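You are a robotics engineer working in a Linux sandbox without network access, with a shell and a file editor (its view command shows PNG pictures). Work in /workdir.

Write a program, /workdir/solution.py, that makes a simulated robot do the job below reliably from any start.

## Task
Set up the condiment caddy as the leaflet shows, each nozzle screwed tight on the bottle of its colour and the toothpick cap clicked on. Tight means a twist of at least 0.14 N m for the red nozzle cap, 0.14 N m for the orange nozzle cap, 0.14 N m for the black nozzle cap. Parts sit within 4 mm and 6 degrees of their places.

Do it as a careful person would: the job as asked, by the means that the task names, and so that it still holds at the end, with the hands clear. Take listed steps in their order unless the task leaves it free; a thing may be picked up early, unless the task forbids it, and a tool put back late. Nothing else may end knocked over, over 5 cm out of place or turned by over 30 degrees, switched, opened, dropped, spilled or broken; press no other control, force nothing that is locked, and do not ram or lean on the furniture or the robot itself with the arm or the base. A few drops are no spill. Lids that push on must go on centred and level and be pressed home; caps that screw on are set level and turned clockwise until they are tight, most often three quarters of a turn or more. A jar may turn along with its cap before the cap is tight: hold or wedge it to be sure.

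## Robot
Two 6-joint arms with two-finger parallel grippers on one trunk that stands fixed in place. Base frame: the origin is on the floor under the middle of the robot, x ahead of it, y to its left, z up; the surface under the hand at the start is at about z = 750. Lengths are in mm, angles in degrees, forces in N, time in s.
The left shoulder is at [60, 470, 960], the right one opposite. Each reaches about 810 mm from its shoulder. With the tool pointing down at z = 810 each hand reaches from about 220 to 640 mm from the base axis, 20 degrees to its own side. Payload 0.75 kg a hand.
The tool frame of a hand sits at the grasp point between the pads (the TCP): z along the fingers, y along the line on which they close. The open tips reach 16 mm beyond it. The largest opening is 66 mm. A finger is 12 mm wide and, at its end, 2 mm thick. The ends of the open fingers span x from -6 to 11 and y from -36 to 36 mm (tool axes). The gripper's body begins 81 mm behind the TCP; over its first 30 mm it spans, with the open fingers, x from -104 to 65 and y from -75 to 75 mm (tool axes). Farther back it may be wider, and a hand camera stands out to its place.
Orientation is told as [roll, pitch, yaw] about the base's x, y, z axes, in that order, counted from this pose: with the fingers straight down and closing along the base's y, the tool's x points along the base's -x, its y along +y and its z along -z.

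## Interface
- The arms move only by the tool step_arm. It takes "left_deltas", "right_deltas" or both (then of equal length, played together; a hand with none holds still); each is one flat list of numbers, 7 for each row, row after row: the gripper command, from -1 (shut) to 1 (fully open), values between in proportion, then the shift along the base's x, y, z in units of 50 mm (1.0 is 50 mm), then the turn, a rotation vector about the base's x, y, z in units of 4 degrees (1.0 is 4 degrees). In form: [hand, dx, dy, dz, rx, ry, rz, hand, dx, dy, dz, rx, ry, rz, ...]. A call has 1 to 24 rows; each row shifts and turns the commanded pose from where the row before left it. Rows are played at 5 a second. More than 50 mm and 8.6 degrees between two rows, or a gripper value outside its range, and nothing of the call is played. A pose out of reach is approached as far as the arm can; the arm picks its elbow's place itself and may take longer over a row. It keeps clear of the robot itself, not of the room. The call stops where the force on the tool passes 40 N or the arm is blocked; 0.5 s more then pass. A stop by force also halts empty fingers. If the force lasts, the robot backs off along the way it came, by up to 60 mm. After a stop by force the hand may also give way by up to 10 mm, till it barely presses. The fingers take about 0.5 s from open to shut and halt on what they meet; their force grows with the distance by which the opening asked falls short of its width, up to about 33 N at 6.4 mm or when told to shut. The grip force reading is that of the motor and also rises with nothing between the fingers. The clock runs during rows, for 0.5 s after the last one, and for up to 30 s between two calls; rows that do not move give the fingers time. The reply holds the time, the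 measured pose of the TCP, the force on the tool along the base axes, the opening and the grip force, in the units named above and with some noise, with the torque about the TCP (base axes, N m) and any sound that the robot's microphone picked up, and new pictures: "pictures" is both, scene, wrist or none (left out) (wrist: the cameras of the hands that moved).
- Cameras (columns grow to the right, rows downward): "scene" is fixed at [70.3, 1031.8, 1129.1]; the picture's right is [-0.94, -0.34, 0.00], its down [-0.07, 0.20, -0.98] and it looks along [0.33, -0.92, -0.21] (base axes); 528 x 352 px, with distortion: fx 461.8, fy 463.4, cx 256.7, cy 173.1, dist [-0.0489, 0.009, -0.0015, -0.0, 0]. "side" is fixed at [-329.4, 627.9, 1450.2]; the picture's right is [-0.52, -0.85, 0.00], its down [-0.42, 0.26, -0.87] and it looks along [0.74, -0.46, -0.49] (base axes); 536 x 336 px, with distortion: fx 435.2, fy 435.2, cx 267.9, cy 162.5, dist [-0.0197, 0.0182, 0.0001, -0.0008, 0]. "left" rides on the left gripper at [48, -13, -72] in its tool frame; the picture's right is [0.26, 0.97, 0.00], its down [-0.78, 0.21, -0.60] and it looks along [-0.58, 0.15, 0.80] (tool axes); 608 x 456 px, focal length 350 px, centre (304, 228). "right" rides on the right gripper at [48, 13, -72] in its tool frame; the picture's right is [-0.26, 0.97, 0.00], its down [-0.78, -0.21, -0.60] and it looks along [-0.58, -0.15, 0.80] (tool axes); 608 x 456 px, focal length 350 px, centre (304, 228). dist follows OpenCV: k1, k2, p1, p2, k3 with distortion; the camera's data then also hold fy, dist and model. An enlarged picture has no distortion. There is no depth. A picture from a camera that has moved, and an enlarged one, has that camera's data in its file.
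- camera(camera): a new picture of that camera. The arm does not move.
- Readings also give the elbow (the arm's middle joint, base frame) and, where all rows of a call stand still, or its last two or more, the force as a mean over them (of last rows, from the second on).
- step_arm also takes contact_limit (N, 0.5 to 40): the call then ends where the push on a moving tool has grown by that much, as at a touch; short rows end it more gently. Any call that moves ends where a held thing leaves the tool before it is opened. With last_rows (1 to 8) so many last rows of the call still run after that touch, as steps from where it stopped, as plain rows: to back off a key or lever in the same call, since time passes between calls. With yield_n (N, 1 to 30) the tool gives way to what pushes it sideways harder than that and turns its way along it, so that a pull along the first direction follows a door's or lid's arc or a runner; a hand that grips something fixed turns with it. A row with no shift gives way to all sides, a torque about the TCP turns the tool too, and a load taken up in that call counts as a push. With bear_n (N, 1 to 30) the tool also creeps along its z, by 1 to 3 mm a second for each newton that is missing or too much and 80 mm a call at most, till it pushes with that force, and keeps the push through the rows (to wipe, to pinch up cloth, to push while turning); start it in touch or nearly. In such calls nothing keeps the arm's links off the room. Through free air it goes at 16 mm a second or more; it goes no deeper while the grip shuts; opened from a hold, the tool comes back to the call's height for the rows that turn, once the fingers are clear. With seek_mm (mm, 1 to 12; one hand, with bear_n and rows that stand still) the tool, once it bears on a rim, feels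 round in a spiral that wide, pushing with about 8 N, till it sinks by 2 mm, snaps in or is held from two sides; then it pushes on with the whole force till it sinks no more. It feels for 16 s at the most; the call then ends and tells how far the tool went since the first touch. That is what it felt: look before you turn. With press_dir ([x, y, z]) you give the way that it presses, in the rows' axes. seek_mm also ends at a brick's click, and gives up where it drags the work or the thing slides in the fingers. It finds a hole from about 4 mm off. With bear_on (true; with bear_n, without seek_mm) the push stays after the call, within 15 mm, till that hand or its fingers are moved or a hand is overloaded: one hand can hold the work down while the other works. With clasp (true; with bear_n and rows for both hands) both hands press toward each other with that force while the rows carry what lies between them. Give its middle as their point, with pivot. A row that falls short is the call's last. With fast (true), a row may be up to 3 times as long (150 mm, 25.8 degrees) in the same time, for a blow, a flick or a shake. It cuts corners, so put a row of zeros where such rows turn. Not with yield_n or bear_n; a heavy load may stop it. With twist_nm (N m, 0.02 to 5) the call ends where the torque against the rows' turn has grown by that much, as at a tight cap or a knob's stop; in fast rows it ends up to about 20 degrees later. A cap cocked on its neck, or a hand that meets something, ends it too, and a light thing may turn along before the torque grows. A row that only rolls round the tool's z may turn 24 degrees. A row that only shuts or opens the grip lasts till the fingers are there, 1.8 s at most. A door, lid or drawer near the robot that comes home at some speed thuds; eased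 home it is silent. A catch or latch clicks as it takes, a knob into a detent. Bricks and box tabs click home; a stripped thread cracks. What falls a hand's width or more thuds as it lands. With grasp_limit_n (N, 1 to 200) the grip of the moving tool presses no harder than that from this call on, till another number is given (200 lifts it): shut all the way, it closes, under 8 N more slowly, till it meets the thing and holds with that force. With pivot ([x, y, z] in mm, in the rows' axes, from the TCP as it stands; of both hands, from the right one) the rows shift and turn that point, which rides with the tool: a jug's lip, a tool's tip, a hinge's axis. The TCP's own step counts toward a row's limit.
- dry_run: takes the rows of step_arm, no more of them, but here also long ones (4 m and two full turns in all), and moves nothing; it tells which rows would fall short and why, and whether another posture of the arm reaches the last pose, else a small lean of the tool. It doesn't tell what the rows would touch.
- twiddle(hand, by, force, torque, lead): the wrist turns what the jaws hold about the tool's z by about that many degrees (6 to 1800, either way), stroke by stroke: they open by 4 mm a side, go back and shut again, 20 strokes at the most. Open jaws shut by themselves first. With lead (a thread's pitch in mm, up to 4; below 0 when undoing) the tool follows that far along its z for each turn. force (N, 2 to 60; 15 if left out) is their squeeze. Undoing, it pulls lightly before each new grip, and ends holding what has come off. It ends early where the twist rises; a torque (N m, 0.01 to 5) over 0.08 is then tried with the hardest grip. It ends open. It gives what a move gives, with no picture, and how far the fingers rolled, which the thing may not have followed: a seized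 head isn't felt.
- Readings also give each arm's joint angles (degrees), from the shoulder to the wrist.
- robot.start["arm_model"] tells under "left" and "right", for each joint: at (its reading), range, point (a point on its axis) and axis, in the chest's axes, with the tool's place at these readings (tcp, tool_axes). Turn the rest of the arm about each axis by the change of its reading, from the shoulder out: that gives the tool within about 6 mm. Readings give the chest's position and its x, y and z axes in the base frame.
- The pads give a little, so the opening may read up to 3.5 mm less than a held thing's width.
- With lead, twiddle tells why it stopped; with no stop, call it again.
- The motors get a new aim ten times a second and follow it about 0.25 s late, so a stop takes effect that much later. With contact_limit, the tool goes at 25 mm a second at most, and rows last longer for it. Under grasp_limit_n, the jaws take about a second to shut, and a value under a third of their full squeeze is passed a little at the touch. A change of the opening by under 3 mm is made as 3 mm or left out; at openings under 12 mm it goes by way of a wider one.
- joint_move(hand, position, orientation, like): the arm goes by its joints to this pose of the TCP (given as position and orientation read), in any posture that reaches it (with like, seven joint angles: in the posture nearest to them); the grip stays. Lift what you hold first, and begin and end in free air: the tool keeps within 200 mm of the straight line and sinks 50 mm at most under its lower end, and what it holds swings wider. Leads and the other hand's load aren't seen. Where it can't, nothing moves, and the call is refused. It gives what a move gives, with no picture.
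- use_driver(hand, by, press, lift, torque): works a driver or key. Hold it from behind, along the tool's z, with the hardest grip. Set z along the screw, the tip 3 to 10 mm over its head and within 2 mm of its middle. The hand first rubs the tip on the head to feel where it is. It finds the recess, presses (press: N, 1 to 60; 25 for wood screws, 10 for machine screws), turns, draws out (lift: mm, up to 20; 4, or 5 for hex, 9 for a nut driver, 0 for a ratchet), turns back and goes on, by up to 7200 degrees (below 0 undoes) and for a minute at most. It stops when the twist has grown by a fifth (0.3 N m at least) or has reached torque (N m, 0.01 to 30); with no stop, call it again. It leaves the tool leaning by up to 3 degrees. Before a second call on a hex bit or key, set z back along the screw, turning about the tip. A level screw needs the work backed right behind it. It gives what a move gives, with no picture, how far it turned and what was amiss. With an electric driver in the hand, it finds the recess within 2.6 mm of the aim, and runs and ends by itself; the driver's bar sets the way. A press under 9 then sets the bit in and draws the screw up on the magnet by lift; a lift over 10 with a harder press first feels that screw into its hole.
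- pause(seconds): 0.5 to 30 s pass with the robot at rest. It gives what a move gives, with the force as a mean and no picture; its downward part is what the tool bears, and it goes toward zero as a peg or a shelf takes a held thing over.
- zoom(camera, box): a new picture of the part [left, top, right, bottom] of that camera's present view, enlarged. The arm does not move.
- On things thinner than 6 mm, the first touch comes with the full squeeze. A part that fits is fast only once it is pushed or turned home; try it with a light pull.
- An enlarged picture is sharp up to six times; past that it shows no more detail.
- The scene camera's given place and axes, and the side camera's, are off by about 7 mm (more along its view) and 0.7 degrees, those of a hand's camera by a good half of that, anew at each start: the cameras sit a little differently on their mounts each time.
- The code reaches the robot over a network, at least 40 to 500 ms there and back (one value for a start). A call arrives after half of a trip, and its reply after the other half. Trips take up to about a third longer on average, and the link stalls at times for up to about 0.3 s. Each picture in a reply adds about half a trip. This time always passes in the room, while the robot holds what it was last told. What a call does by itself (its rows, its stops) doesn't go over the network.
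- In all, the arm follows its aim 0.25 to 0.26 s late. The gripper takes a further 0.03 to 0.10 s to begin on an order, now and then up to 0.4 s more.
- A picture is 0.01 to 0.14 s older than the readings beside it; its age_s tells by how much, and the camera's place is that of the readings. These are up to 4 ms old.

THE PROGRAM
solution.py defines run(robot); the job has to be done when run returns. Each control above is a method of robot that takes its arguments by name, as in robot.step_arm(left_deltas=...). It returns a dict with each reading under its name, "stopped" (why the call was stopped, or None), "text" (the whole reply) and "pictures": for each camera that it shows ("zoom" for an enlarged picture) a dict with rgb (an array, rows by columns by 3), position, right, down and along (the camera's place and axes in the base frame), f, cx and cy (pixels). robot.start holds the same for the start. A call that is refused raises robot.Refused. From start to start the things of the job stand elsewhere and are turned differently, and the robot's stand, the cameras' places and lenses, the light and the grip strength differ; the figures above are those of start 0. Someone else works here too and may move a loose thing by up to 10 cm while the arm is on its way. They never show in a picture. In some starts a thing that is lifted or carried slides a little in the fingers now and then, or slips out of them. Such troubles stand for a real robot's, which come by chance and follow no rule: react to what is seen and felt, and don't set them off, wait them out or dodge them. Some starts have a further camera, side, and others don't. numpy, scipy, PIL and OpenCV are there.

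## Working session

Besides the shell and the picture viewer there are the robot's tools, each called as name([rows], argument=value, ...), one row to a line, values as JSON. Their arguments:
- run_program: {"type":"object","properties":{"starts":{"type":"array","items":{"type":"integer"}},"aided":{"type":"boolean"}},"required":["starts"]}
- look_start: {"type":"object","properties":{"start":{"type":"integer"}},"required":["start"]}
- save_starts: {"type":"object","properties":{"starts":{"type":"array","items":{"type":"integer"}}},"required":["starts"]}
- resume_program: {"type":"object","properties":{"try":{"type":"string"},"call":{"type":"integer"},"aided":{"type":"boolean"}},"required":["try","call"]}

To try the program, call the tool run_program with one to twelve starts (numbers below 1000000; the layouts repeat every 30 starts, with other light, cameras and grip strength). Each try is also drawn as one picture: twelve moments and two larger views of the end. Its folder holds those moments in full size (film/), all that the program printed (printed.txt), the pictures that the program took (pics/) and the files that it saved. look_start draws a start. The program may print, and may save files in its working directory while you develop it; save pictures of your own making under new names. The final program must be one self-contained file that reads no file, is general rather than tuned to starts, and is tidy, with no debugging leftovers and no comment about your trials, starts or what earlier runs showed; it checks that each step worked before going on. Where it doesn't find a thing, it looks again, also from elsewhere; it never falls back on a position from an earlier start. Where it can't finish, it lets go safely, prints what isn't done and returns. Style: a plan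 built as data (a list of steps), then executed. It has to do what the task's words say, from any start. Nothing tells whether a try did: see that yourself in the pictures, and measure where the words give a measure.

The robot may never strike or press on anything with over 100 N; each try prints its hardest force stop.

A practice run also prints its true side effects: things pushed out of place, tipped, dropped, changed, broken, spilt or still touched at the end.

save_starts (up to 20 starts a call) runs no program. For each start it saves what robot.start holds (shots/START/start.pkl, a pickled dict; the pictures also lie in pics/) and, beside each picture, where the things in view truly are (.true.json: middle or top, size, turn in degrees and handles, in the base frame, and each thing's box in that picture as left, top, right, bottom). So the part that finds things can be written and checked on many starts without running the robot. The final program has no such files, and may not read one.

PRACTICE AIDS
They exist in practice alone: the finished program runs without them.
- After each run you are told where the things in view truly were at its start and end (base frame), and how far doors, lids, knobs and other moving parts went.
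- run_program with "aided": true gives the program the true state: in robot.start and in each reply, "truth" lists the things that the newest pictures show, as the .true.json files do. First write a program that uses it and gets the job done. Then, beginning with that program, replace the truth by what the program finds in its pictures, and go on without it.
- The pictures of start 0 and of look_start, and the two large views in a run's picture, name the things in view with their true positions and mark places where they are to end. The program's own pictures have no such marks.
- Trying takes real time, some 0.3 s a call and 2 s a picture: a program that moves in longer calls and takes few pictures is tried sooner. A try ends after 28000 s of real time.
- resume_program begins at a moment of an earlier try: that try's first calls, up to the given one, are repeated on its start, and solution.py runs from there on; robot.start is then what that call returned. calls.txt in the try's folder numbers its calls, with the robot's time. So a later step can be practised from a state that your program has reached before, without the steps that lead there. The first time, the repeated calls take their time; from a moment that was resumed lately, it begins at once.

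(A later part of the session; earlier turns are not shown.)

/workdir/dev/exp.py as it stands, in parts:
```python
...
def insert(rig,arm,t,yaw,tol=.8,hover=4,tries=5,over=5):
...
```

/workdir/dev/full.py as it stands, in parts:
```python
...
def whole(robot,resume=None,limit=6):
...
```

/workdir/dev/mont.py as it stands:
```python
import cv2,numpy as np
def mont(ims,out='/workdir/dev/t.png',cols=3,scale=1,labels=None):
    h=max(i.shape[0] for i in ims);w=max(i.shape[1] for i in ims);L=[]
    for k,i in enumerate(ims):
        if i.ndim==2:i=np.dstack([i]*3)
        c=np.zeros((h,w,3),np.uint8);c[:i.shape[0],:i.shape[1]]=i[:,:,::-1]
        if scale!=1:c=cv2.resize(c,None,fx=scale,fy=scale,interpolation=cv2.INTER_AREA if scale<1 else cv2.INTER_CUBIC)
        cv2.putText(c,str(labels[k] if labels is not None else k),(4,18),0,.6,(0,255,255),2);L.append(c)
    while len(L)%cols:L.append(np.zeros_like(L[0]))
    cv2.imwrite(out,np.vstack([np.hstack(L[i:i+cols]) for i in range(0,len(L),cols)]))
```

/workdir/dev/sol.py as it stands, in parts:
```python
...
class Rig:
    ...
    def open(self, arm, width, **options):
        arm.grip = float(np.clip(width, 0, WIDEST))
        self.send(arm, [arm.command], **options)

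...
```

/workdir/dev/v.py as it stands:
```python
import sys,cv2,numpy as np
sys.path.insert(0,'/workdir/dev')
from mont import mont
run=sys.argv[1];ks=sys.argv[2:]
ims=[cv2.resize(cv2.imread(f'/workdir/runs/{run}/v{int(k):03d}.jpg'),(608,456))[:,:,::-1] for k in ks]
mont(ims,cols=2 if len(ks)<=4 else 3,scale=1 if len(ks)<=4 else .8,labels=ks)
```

```bash
cd /workdir && cat > solution.py <<'E'
import sys;sys.path.insert(0,'/workdir/dev')
from full import *
@guarded
def run(robot): whole(robot)
E
awk '$1>=505 && $1<=560' runs/026_start7/log.txt | cut -c1-200 | head -50; echo; awk '$1>=636' runs/026_start28/log.txt | cut -c1-200 | head -70
```

```text
 505   881   v142 jar cap 0.88/51 d [-0.   0.7 -0.1] [ 0.2 -0.1 -0. ] err [-0.4  0.5  0.9]
 505   881   v142 jar 0.60/43 d [-0.5  0.8 -0.7] [ 0. -0.  0.] err [-0.4  0.7 -0.7]
 505   881  lined [ 0.1 25.6  0.1] true off seat [ 0.  0. 24.] tilt 0.0 yaw -9.0
 506   883  settled [ 0.4 -0.6  0.3]
 507   884  lowered -0.5 True h 1.1 miss [-0.2 -0.6  1.6] F [1.1, 0.2, 3.6] M [-0.08, 0.12, -0.21] op 36.7
 508   884   v143 jar cap 0.88/51 d [0.5 0.2 0.1] [ 0.1 -0.2 -0. ] err [-0.4  0.7  0.5]
 508   884   v143 jar 0.79/16 d [ 0.2 -0.3 -0. ] [ 0. -0. -0.] err [-0.2  0.3 -0. ]
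 508   884  lined [1.  0.5 0.3] true off seat [0.7 0.7 0. ] tilt 0.0 yaw -9.0
 509   886   play 25 miss [ 0.  -0.1 -0.5] F [1.7, 2.2, 10.0] M [-0.13, 0.06, -0.16] op 36.7
 510   887     !!  ['heard: snap']
 510   887   play 25 miss [-0.2  0.1 -1.8] F [-1.0, -1.1, 12.1] M [-0.01, -0.22, 0.22] op 36.7
 510   887  pressed True miss [-0.2  0.1 -1.8] F [-1.0, -1.1, 12.1] M [-0.01, -0.22, 0.22] op 36.7
 510   887  let go miss [-0.2  0.1 -1.8] F [-1.0, -1.1, 12.1] M [-0.01, -0.22, 0.22] op 36.7
 514   892   v144 jar 0.77/13 d [-0.1 -0.5 -0. ] [ 0. -0. -0.] err [-0.5  0.2 -0. ]
 514   892   v144 jar cap 0.92/56 d [-0.  -0.7 -0.2] [-0.   0.1 -0. ] err [-0.4 -0.  -0.2]
 514   892  CHECK jar cap True [ 0.7 -1.   0. ] true off seat [ 0.  0. -1.] tilt 0.0 yaw -8.0
 514   892  CHECKPOINT 
 514   892  PLAN handle 18.3 L tilt 5 z101 x45 op 32 at [764. 141. 782.] hands R tilt 25 z101 x-45 op 32 at [400. -18. 861.] 1s
 517   899  v145 handle 0.44/174 0.34/144 0.26/203 d [ 5.2 14.4 -0.3] [-0.3  0.1  0.3] err [ 8.  14.4 -0.3]
 519   902  v146 handle 0.51/151 0.40/133 0.33/178 d [ 6.1 14.4 -0.3] [-0.3 -0.4  0.3] err [ 8.4 14.3 -0.3]
 520   904  settled [-0.4  0.4  0.1]
 521   905    MOVED handle [708.0, 163.0, 813.0] 0 -> [719.0, 158.0, 816.0] 12
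 521   905    MOVED card [662.0, 182.0, 793.0] 0 -> [680.0, 178.0, 794.0] 7
 521   905  shut_on raised the handle is not where it should be
 521   905   RECOVER the handle is not where it should be False
 522   906     MOVED handle [719.0, 158.0, 816.0] 12 -> [721.0, 158.0, 813.0] 4
 525   910  LOCATE handle
 530   920    Traceback (most recent call last):

 638  1318    v179,180,181,182,183,184 caddy 0.64/726 d [ 0.1  0.1 -0.1] [-0.1 -0.  -0. ] err [ 0.  -0.1 -0.1]
 638  1318    v179,180,181,182,183,184 pot 0.60/14 d [ 0.1  0.8 -0. ] [ 0.  -0.1  0. ] err [-1.1  0.2 -0. ]
 638  1318   CHECK pot True [1.2 0.  0. ] true off seat [0.7 0.7 0. ] tilt 0.0 yaw -121.0
 638  1318    v179,180,181,182,183,184 caddy 0.64/729 d [-0.  -0.  -0.1] [-0.1 -0.   0. ] err [-0.  -0.1 -0.1]
 638  1318    v179,180,181,182,183,184 cup 0.63/127 d [-0.3  0.1 -0.3] [-0.1  0.6  0. ] err [-0.6  0.  -0.3]
 638  1318   CHECK cup True [1. 0. 0.] true off seat [ 0.4 -0.4  0. ] tilt 0.0 yaw 44.0
 638  1318    v179,180,181,182,183,184 caddy 0.64/728 d [ 0.   0.  -0.1] [-0.1 -0.   0. ] err [-0.  -0.1 -0.1]
 638  1318    v179,180,181,182,183,184 tissue box 0.79/74 d [-0.1 -0.7  0.5] [-1.1  0.3 -0.6] err [ 0.5 -0.4  0.6]
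 638  1318   CHECK tissue box True [0.2 0.  0. ] true off seat [-0.2 -0.4 -0.1] tilt 0.0 yaw 0.0
 638  1318    v179,180,181,182,183,184 pot 0.57/14 d [ 0.1  0.7 -0. ] [0. 0. 0.] err [-1.1  0.2 -0. ]
 638  1318    v179,180,181,182,183,184 lid 0.67/199 d [0.1 0.3 0.3] [ 0.2 -0.4 -0. ] err [-0.7 -0.1  0.4]
 638  1318   CHECK lid True [1.5 0.  0. ] true off seat [ 0.3 -1.  -0.1] tilt 0.0 yaw -33.0
 638  1318    v179,180,181,182,183,184 caddy 0.64/728 d [ 0.  -0.  -0.1] [-0.1 -0.   0. ] err [-0.  -0.1 -0.1]
 638  1318    v179,180,181,182,183,184 red bottle 0.65/143 d [-0.3 -0.3 -0.6] [ 0.1  0.6 -0.6] err [-1.7 -0.2 -0.6]
 638  1318   CHECK red bottle True [0.7 0.  1.4] true off seat [-0.2  1.2  0. ] tilt 0.0 yaw -1.0
 638  1318    v179,180,181,182,183,184 caddy 0.64/720 d [ 0.   0.  -0.1] [-0.1 -0.  -0. ] err [-0.  -0.1 -0.1]
 638  1318    v179,180,181,182,183,184 orange bottle 0.66/119 d [-0.2 -0.4 -0.2] [ 0.1 -0.3 -0.2] err [-0.4 -0.2 -0.2]
 638  1318   CHECK orange bottle True [0.5 0.  1. ] true off seat [0.3 0.2 0. ] tilt 0.0 yaw -1.0
 638  1318    v179,180,181,182,183,184 caddy 0.64/714 d [-0.  -0.  -0.1] [-0.1 -0.   0. ] err [-0.  -0.1 -0.1]
 638  1318    v179,180,181,182,183,184 black bottle 0.52/120 d [0.9 0.1 0.2] [-0.6 -0.6  0.9] err [ 0.5 -0.8  0.2]
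 638  1318   CHECK black bottle True [1.3 0.  0.3] true off seat [0.1 0.4 0. ] tilt 0.0 yaw -1.0
 638  1318    v179,180,181,182,183,184 caddy 0.64/717 d [-0.  -0.  -0.1] [-0.1 -0.   0. ] err [-0.  -0.1 -0.1]
 638  1318    v179,180,181,182,183,184 jar 0.36/5 d [0.2 0.  0. ] [-0.2 -0.  -0. ] err [ 0.1 -0.1  0. ]
 638  1318   CHECK jar True [0.6 0.  0. ] true off seat [-0.2  0.7  0. ] tilt 0.0 yaw 153.0
 638  1318    v179,180,181,182,183,184 red bottle 0.64/143 d [ 0.1  0.  -0.5] [ 0.   0.2 -0. ] err [-1.6 -0.3 -0.5]
 638  1318    v179,180,181,182,183,184 red nozzle 0.51/244 d [0.3 0.1 0.1] [ 0.7  0.5 -0. ] err [-1.5 -0.2  0.4]
 638  1318   CHECK red nozzle True [ 0.1 -5.1  0. ] true off seat [ 0.  0. -6.] tilt 0.0 yaw 136.0
 638  1318    v179,180,181,182,183,184 orange bottle 0.69/114 d [-0.   0.1 -0. ] [-0.  -0.1  0.1] err [-0.5 -0.2 -0. ]
 638  1318    v179,180,181,182,183,184 orange nozzle 0.54/251 d [0.4 0.1 0.8] [0.3 0.5 0. ] err [-0.2 -0.   0.6]
 638  1318   CHECK orange nozzle True [ 0.4 -5.3  0. ] true off seat [ 0.  0. -6.] tilt 0.0 yaw 99.0
 638  1318    v179,180,181,182,183,184 black bottle 0.51/121 d [-0.1  0.1  0.2] [-0.1 -0.1 -0.1] err [ 0.4 -0.7  0.2]
 638  1318    v179,180,181,182,183,184 black nozzle 0.42/214 d [-0.6 -0.   0.2] [ 0.6 -0.7 -0. ] err [-0.4 -0.8  0.6]
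 638  1318   CHECK black nozzle True [ 0.7 -5.6  0. ] true off seat [ 0.  0. -6.] tilt 0.0 yaw 112.0
 638  1318    v179,180,181,182,183,184 jar 0.36/5 d [ 0.3 -0.1  0. ] [-0. -0. -0.] err [ 0.2 -0.2  0. ]
 638  1318    v179,180,181,182,183,184 jar cap 0.77/107 d [ 0.3 -0.4 -0.4] [0.2 0.2 0. ] err [ 0.1 -0.7 -0.4]
 638  1318   CHECK jar cap True [ 0.6 -1.   0. ] true off seat [ 0.  0. -1.] tilt 0.0 yaw 178.0
 638  1318    v179,180,181,182,183,184 caddy 0.64/722 d [ 0.  -0.  -0.1] [-0.1  0.  -0. ] err [-0.  -0.1 -0.1]
 638  1318    v179,180,181,182,183,184 handle 0.47/582 d [ 0.2 -0.   0.5] [-0.2 -0.2 -0.2] err [0.  0.3 0.5]
 638  1318   CHECK handle True [0.3 0.  0. ] true off seat [0. 0. 0.] tilt 0.0 yaw 0.0
 638  1318    v179,180,181,182,183,184 handle 0.47/582 d [0.  0.1 0.4] [-0.1 -0.1  0. ] err [0.  0.3 0.4]
 638  1318    v179,180,181,182,183,184 card 0.69/233 d [-0.3  0.2  0.9] [ 0.8 -3.6  0.4] err [-0.7  0.2  0.9]
 638  1318   CHECK card True [2.  0.  0.1] true off seat [ 3.2 -1.2  0.1] tilt 4.0 yaw 0.0
 638  1318    v179,180,181,182,183,184 cup 0.63/127 d [ 0.2  0.2 -0.3] [-0.   0.2  0. ] err [-0.5  0.1 -0.3]
 638  1318    v179,180,181,182,183,184 chopsticks 0.30/488 0.30/486 d [0.6 0.3 1.2] [ 0.1 -1.4  0. ] err [ 1.  -0.3  0.2]
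 638  1318   check_seat raised the chopsticks is not where it should be
 648  1356    v185,186,187,188 cup 0.64/155 d [-0.1 -0.3 -0.2] [-0.1  0.2 -0. ] err [-0.6 -0.1 -0.2]
 648  1356    v185,186,187,188 chopsticks 0.23/483 0.24/481 d [-1.8  1.7  1.3] [ 0.9  0.9 -0. ] err [-1.4  0.8  0.3]
 648  1356   check_seat raised the chopsticks is not where it should be
 648  1356  LOCATE chopsticks
 658  1382    Traceback (most recent call last):
  File "/workdir/dev/wrap.py", line 115, in g
    try: f(robot)
         ~^^^^^^^
  File "solution.py", line 5, in run
    whole(robot)
    ~~~~~^^^^^^^
  File "/workdir/dev/full.py", line 31, in whole
    sol.run(Spy(robot))
    ~~~~~~~^^^^^^^^^^^^
  File "/workdir/dev/sol.py", line 2450, in run
    carry_out(rig, things)
    ~~~~~~~~~^^^^^^^^^^^^^
  File "/workdir/dev/sol.py", line 2439, in carry_out
    persist(rig, lambda: advance(rig, thing), lambda: done(thing))
    ~~~~~~~^^^^^^^^^^^^^^^^^^^^^^^^^^^^^^^^^^^^^^^^^^^^^^^^^^^^^^^
  File "/workdir/dev/sol.py", line 2409, in persist
    action()
    ~~~~~~^^
  File "/workdir/dev/sol.py", line 2439, in <lambda>
    persist(rig, lambda: advance(rig, thing), lambda: done(thing))
```

View /workdir/dev/t.png

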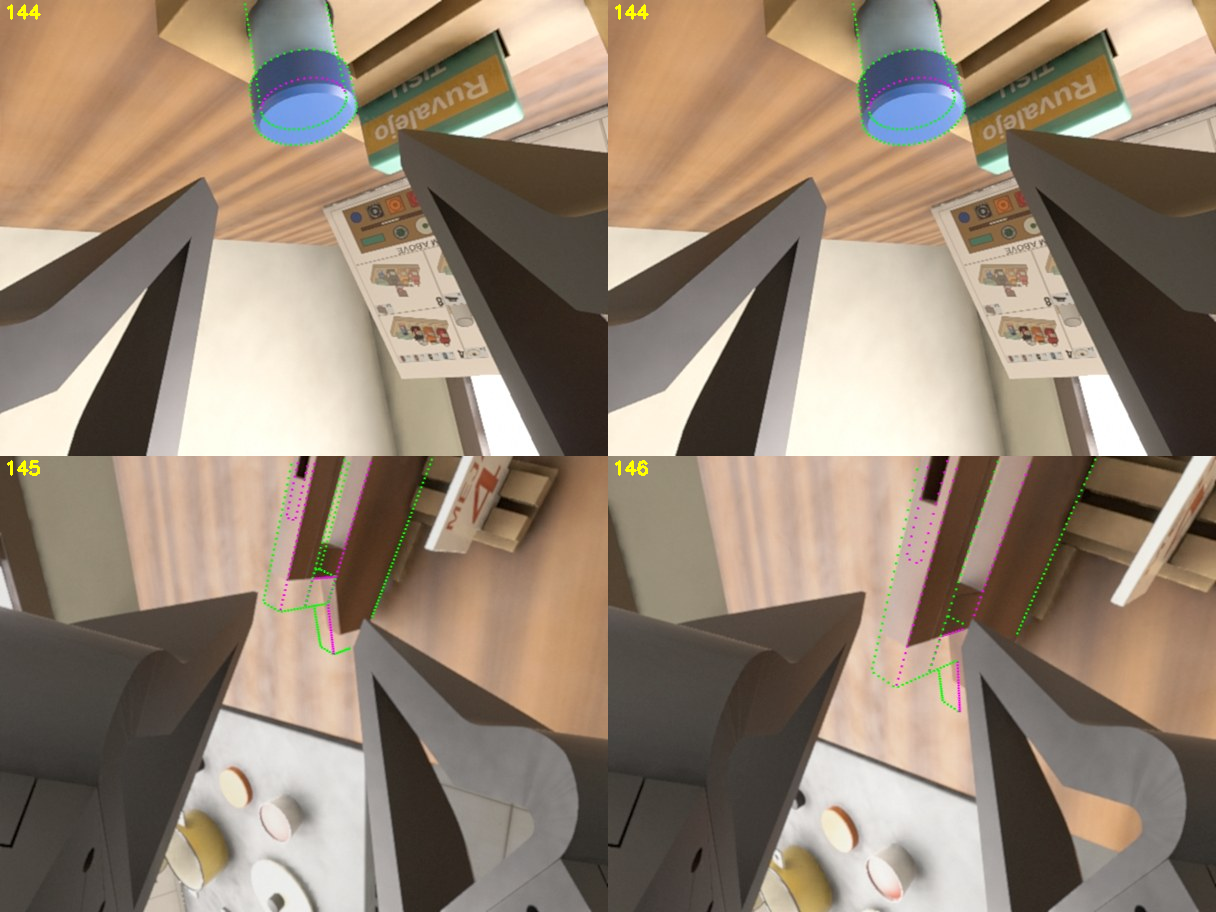

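```bash
cd /workdir && python3 - <<'E'
import json,glob
f=sorted(glob.glob('shots/7/pics/*scene*.true.json'))[0]
d=json.load(open(f))
for o in (d if isinstance(d,list) else d.get('things',d)): print({k:v for k,v in o.items() if k not in('box',)})
E
cat dev/plan_test.py; cat dev/sub.py; cat dev/sm.py; cat dev/exp.py | head -40
```

```text
{'name': 'condiment caddy', 'centre': [586.0, -138.0, 767.0], 'size': [270.0, 160.0, 34.0], 'yaw': -92.0, 'tilt': 0, 'foot_top_z': [750.0, 784.0]}
{'name': 'handle board', 'centre': [708.0, 163.0, 813.0], 'size': [198.0, 12.0, 110.0], 'yaw': -112.0, 'tilt': 0, 'foot_top_z': [758.0, 868.0]}
{'name': 'table number', 'centre': [662.0, 182.0, 793.0], 'size': [56.0, 4.0, 70.0], 'yaw': -112.0, 'tilt': 0, 'foot_top_z': [758.0, 828.0]}
{'name': 'chilli sauce bottle', 'centre': [408.0, 312.0, 810.0], 'size': [46.0, 46.0, 120.0], 'yaw': -67.0, 'tilt': 0, 'foot_top_z': [750.0, 870.0]}
{'name': 'tomato sauce bottle', 'centre': [489.0, 244.0, 810.0], 'size': [46.0, 46.0, 120.0], 'yaw': 178.0, 'tilt': 0, 'foot_top_z': [750.0, 870.0]}
{'name': 'soy sauce bottle', 'centre': [594.0, 48.0, 810.0], 'size': [46.0, 46.0, 120.0], 'yaw': 35.0, 'tilt': 0, 'foot_top_z': [750.0, 870.0]}
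{'name': 'relish pot', 'centre': [532.0, -335.0, 776.0], 'size': [54.0, 54.0, 52.0], 'yaw': 99.0, 'tilt': 0, 'foot_top_z': [750.0, 802.0]}
{'name': 'pot lid', 'centre': [419.0, -372.0, 763.0], 'size': [55.0, 55.0, 26.0], 'yaw': -24.0, 'tilt': 0, 'foot_top_z': [750.0, 776.0]}
{'name': 'chopstick cup', 'centre': [539.0, -473.0, 795.0], 'size': [44.0, 44.0, 90.0], 'yaw': -122.0, 'tilt': 0, 'foot_top_z': [750.0, 840.0]}
{'name': 'chopstick bundle', 'centre': [433.0, -141.0, 763.0], 'size': [31.0, 27.0, 200.0], 'yaw': 159.0, 'tilt': 90, 'foot_top_z': [750.0, 777.0]}
{'name': 'toothpick jar', 'centre': [742.0, -373.0, 781.0], 'size': [32.0, 32.0, 62.0], 'yaw': -118.0, 'tilt': 0, 'foot_top_z': [750.0, 812.0]}
{'name': 'tissue box', 'centre': [400.0, -493.0, 781.0], 'size': [76.0, 24.0, 62.0], 'yaw': -55.0, 'tilt': 0, 'foot_top_z': [750.0, 812.0]}
{'name': 'red nozzle cap', 'centre': [577.0, 285.0, 762.0], 'size': [34.0, 34.0, 44.0], 'yaw': -1.0, 'tilt': 116, 'foot_top_z': [737.0, 787.0]}
{'name': 'orange nozzle cap', 'centre': [450.0, 93.0, 762.0], 'size': [34.0, 34.0, 44.0], 'yaw': -12.0, 'tilt': 116, 'foot_top_z': [737.0, 787.0]}
{'name': 'black nozzle cap', 'centre': [473.0, 177.0, 762.0], 'size': [34.0, 34.0, 44.0], 'yaw': 95.0, 'tilt': 116, 'foot_top_z': [737.0, 787.0]}
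{'name': 'toothpick jar cap', 'centre': [756.0, -438.0, 757.0], 'size': [38.0, 38.0, 15.0], 'yaw': -127.0, 'tilt': 0, 'foot_top_z': [750.0, 765.0]}
from exp import *
import json,re,types
def layout(s):
    txt=open('/workdir/dev/lay.txt').read().split('== ')[s+1];out={}
    for m in re.finditer(r'^\s+([a-z ]+?)\s+(\[.*?\]) (\[.*?\]) (\S+) (\d+)',txt,re.M):
        o=dict(name=m[1],centre=json.loads(m[2]),yaw=float(m[4]),tilt=float(m[5]));out[NAMES[m[1]]]=tpose(o)
    return out
def spots(rig):
    pts=np.vstack([apply(t.pose,t.shape.skin)[:,:2] for t in rig.things.values() if t.pose is not None and t.name!='leaflet']);eq=ConvexHull(pts).equations
    g=box(np.arange(200,720,10),np.arange(-560,520,10),[TABLE]);return g[(g[:,:2]@eq[:,:2].T+eq[:,2]).max(1)<-5]
def make(s):
    rig=Rig(types.SimpleNamespace(start=pickle.load(open(f'/workdir/shots/{s}/start.pkl','rb'))))
    for n,T in layout(s).items(): rig.things[n].pose=T
    th=rig.things;rig.room[RACK]=th['handle'].pose@pose(p=(0,0,-8));c=th['caddy'].pose[:2,3]-(245,495);rig.table=c,c+TABLE_SIZE;rig.unknown=[];rig.room[WALL]=pose(p=(0,min(-600,c[1]),0))
    x=max([630]+[apply(t.pose,t.shape.skin)[:,0].max()+20 for t in th.values() if t.pose is not None and t.pose[1,3]<0])
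    th['leaflet'].pose=pose(rz(-90*DEG)@LEAFLET_LEAN,(x+15,c[1]+340,752));rig.room[LEAFLET_STAND]=th['leaflet'].pose@inverse(pose(LEAFLET_LEAN));return rig
def far(t): return -min(norm((t.goal[:3,3]-a.shoulder)[:2]) for a in RIG.arms)
if __name__=='__main__':
  for s in map(int,sys.argv[1:]):
    RIG=rig=make(s);th=rig.things;t0=time.time();out=[]
    col=('red','orange','black')
    for group in(['pot','cup','tissue box'],['lid'],[c+' bottle' for c in col]+['jar'],[c+' nozzle' for c in col],['jar cap'],['handle'],['card'],['chopsticks']):
      for t in best_order(rig,[th[n] for n in group]):
        txt=t.name.replace('bottle','B').replace('nozzle','N').replace('orange ','o').replace('black ','k').replace('red ','r').replace('tissue box','tis').replace('chopsticks','chop')+':'
        try:
          for i in range(5):
            c,kind,a,b=plan_transfer(rig,t);txt+='%s%d%s%.0f '%(a.arm.name[0].upper(),round(a.grasp.tilt/DEG),{'seat':'=','table':'_','hands':'>'}[kind],c)
            if kind!='table':break
            t.pose=b.pose if b.pose[2,2]<.7 else pose(rz(heading(b.pose[:3,0])),[*b.pose[:2,3],750])
          t.pose=t.goal;t.seated=True
          if 'nozzle' in t.name:
            c,arm,tools=plan_strokes(rig,t);txt+='@%s%d/%d/%.0f '%(arm.name[0].upper(),round(angle(tools[0][:3,2],-UP)/DEG),10*len(tools)-10,c);t.pose=shifted(t.goal,-6*UP)
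        except Trouble as e: txt+='FAIL('+str(e)[16:21]+') ';t.pose=t.goal
        if not re.fullmatch(r'[^:]*:[LR]-?\d+=[0-3] ',txt): out.append(txt)
    print(s,'%ds'%(time.time()-t0),'|'.join(out),flush=True)
def sub(f,a,b,n=1):
    f='/workdir/src/'+f if '/' not in f else f
    s=open(f).read();assert a in s,(f,a);assert n!=1 or s.count(a)==1,('many',f,a);open(f,'w').write(s.replace(a,b))
"""summary of a run's logs"""
import sys,re,glob
for d in sorted(glob.glob('/workdir/runs/%s_start*'%sys.argv[1]),key=lambda d:int(d.split('start')[1])):
    if len(sys.argv)>2 and d.split('start')[1] not in sys.argv[2:]: continue
    print('==',d.split('/')[-1]);L=open(d+'/log.txt').read().split('\n');last=None;n=0
    cur=None;lined=wig=0
    for l in L:
        m=re.match(r' *(\d+) +(\d+) +(.*)',l)
        if not m:
            if l: print(l[:150])
            continue
        k,t,s=m.groups()
        if s.startswith('lined'): lined+=1
        if s.startswith('wiggled'): wig+=1
        if s.startswith('CHECK '):
            if lined>2 or wig>1 or 'False' in s: print(k,'lined',lined,'wig',wig,s[6:110])
            lined=wig=0
        if s.startswith(('MOVED','RECOVER','!!','LOCATE','PUT AWAY','STOCK','NUDGE')) and 'twist' not in s and 'snap' not in s and 'torque grew' not in s:
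            key=s[:40]
            if key!=last and n<14: print(k,s[:130]);n+=1
            last=key
import sys,pickle,time
from sol import *
np.set_printoptions(suppress=True,linewidth=200,precision=2)
NAMES={'condiment caddy':'caddy','handle board':'handle','table number':'card','chilli sauce bottle':'red bottle','tomato sauce bottle':'orange bottle','soy sauce bottle':'black bottle','relish pot':'pot','pot lid':'lid','chopstick cup':'cup','chopstick bundle':'chopsticks','toothpick jar':'jar','tissue box':'tissue box','red nozzle cap':'red nozzle','orange nozzle cap':'orange nozzle','black nozzle cap':'black nozzle','toothpick jar cap':'jar cap'}
CAT=catalogue()
def tpose(o):
    n=NAMES[o['name']];S=CAT[n].shape
    R=rz(o['yaw']*DEG)@(rx(o['tilt']*DEG)@rz(90*DEG) if n=='chopsticks' else ry(o['tilt']*DEG))
    return pose(R,o['centre'])@pose(p=-S.middle*UP)
def truth(r): return {NAMES[o['name']]:tpose(o) for o in r['truth'] if o['name'] in NAMES}
def light(v): return dict(rgb=v.rgb,f=v.focal,cx=v.centre[0]+.5,cy=v.centre[1]+.5,camera=v.camera,screens=[T for _,T in v.screens])
def heavy(d): return View(d,d['camera'],list(zip(FINGERS,d['screens'])))
def overlay(v,placed,others=(),col=(0,255,0),im=None):
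    if im is None: im=(255*(v.rgb/255)**.75).astype('u1').copy()
    for shape,T in placed:
        c=contour(v,shape,T,[p for p in others if p[1] is not T],most=400)
        for (x,y),o in zip(c.pixels,c.outer): cv2.circle(im,(int(x*16),int(y*16)),9,col if o else (255,0,255),-1,cv2.LINE_AA,4)
    return im
import glob
def setup(robot,run):
    d=pickle.load(open(f'/workdir/runs/{run}/survey.pkl','rb'));tr=truth(robot.start)
    if 'arm_model' not in robot.start or len(robot.start['pictures'])<3:
        s=pickle.load(open(f'/workdir/shots/{run.split("start")[1]}/start.pkl','rb'));keep=robot.start;robot.start=s;rig=Rig(robot);robot.start=keep
        for a in rig.arms:a.read(keep);a.restart()
    else: rig=Rig(robot)
    for a,e in zip(rig.arms,d['errors']):a.set_errors(e)
    rig.fix=d['caddy']@inverse(d['truth']['caddy'])
    for n,T in tr.items(): rig.things[n].pose=rig.fix@T
    rig.things['rack'].pose=rig.fix@d['truth']['handle']@pose(p=(0,0,-8));rig.shots=[]
    return rig
def say(rig,arm,tag,*names):
    r=rig.reply;tr={NAMES[o['name']]:o for o in r.get('truth',[])}
    print('%5.1f'%r['time'],tag,'miss',arm.tool()[:3,3]-arm.tool(arm.aim)[:3,3],'F',r[arm.name+'_wrist_force'],'M',r[arm.name+'_wrist_torque'],'op',arm.opening,*[(tr[n]['centre'],tr[n]['yaw'],tr[n]['tilt']) for n in names if n in tr],*[l for l in r['text'].split('\n') if not l.startswith(('left','right','time','chest','truth'))])
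def peek(rig,arm,*things):
    r=rig.robot.camera(camera=arm.name);p=r['pictures'][arm.name];tool=arm.tool(arm.joints_at(p));v=View(p,tool@arm.mount,arm.fingers(tool,arm.opening))
    rig.reply={**rig.reply,'truth':r.get('truth',[])}
    out=[]
    for t,sp in things:
        f=fit([v],t.shape,t.pose,sp,rig.placed([t]));d=apply(f.pose,t.shape.middle)-t.middle
        print('   fit',t.name,'%.2f/%d'%(f.support,f.amount),d,rotvec(f.pose[:3,:3]@t.pose[:3,:3].T)/DEG)
```

```bash
cd /workdir && python3 - <<'E'
import re,glob,collections,numpy as np
st=collections.defaultdict(list)
for d in glob.glob('runs/026_start*'):
    held=None
    for l in open(d+'/log.txt'):
        m=re.match(r' *\d+ +\d+ +shut (.*?) miss',l)
        if m: held=m[1]
        if ' let go ' in l: held=None
        m=re.match(r' *\d+ +\d+ +v([\d,]+) (.*?) ((?:\d\.\d\d/\d+ )+)d',l)
        if m:
            s,a=m[3].split()[0].split('/');n=m[2].replace('red ','').replace('orange ','')
            st[(n,m[2]==held)].append((float(s),int(a)))
for k in sorted(st):
    v=np.array(st[k]);print(k,len(v),'support',np.percentile(v[v[:,1]>=20,0],[0,5,25,50,90]).round(2),'amount',np.percentile(v[:,1],[0,5,25,50]).round(),'<20:',(v[:,1]<20).sum())
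E
python3 dev/v.py 026_start28 185 186 187 188
```

```text
('black bottle', False) 144 support [0.29 0.51 0.61 0.69 0.78] amount [22. 29. 39. 46.] <20: 0
('black bottle', True) 25 support [0.38 0.5  0.6  0.63 0.76] amount [ 82.  98.  99. 107.] <20: 0
('black nozzle', False) 105 support [0.41 0.45 0.51 0.55 0.65] amount [ 72.  80.  86. 101.] <20: 0
('black nozzle', True) 25 support [0.29 0.33 0.55 0.6  0.76] amount [83. 88. 89. 91.] <20: 0
('bottle', False) 313 support [0.43 0.55 0.63 0.69 0.87] amount [17. 33. 42. 58.] <20: 1
('bottle', True) 54 support [0.37 0.54 0.63 0.68 0.74] amount [108. 109. 119. 129.] <20: 0
('caddy', False) 268 support [0.39 0.55 0.65 0.79 0.91] amount [  0.  36.  85. 150.] <20: 6
('card', False) 36 support [0.3  0.34 0.62 0.68 0.82] amount [ 58.  62.  70. 102.] <20: 0
('card', True) 20 support [0.56 0.57 0.66 0.74 0.86] amount [37. 38. 52. 69.] <20: 0
('chopsticks', False) 28 support [0.23 0.3  0.42 0.48 0.76] amount [ 62.  64. 108. 241.] <20: 0
('chopsticks', True) 21 support [0.33 0.34 0.4  0.46 0.63] amount [ 52.  70. 141. 210.] <20: 0
('cup', False) 68 support [0.12 0.56 0.64 0.71 0.84] amount [ 15.  22.  87. 112.] <20: 2
('cup', True) 37 support [0.09 0.13 0.64 0.73 0.83] amount [ 94. 100. 113. 126.] <20: 0
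('handle', False) 76 support [0.38 0.46 0.51 0.57 0.68] amount [ 86. 106. 173. 211.] <20: 0
('handle', True) 27 support [0.33 0.4  0.58 0.65 0.74] amount [ 81.  88. 112. 131.] <20: 0
('jar', False) 63 support [0.56 0.56 0.61 0.68 0.78] amount [ 0.  0.  5. 16.] <20: 34
('jar', True) 26 support [0.51 0.54 0.61 0.67 0.75] amount [49. 51. 55. 82.] <20: 0
('jar cap', False) 30 support [0.73 0.75 0.82 0.84 0.92] amount [49. 50. 51. 54.] <20: 0
('jar cap', True) 24 support [0.77 0.79 0.83 0.88 0.91] amount [44. 44. 44. 46.] <20: 0
('lid', False) 34 support [0.   0.35 0.72 0.78 0.84] amount [71. 72. 76. 84.] <20: 0
('lid', True) 24 support [0.54 0.55 0.68 0.73 0.8 ] amount [45. 50. 55. 62.] <20: 0
('nozzle', False) 228 support [0.35 0.43 0.51 0.55 0.65] amount [ 65.  80.  93. 102.] <20: 0
('nozzle', True) 60 support [0.39 0.5  0.58 0.61 0.71] amount [73. 85. 89. 92.] <20: 0
('pot', False) 71 support [0.03 0.65 0.76 0.8  0.86] amount [ 0.  0.  7. 51.] <20: 32
('pot', True) 33 support [0.59 0.62 0.67 0.75 0.8 ] amount [ 74.  75.  85. 111.] <20: 0
('tissue box', False) 39 support [0.71 0.77 0.84 0.88 0.95] amount [44. 50. 71. 77.] <20: 0
('tissue box', True) 35 support [0.68 0.75 0.81 0.85 0.91] amount [38. 57. 70. 79.] <20: 0
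```

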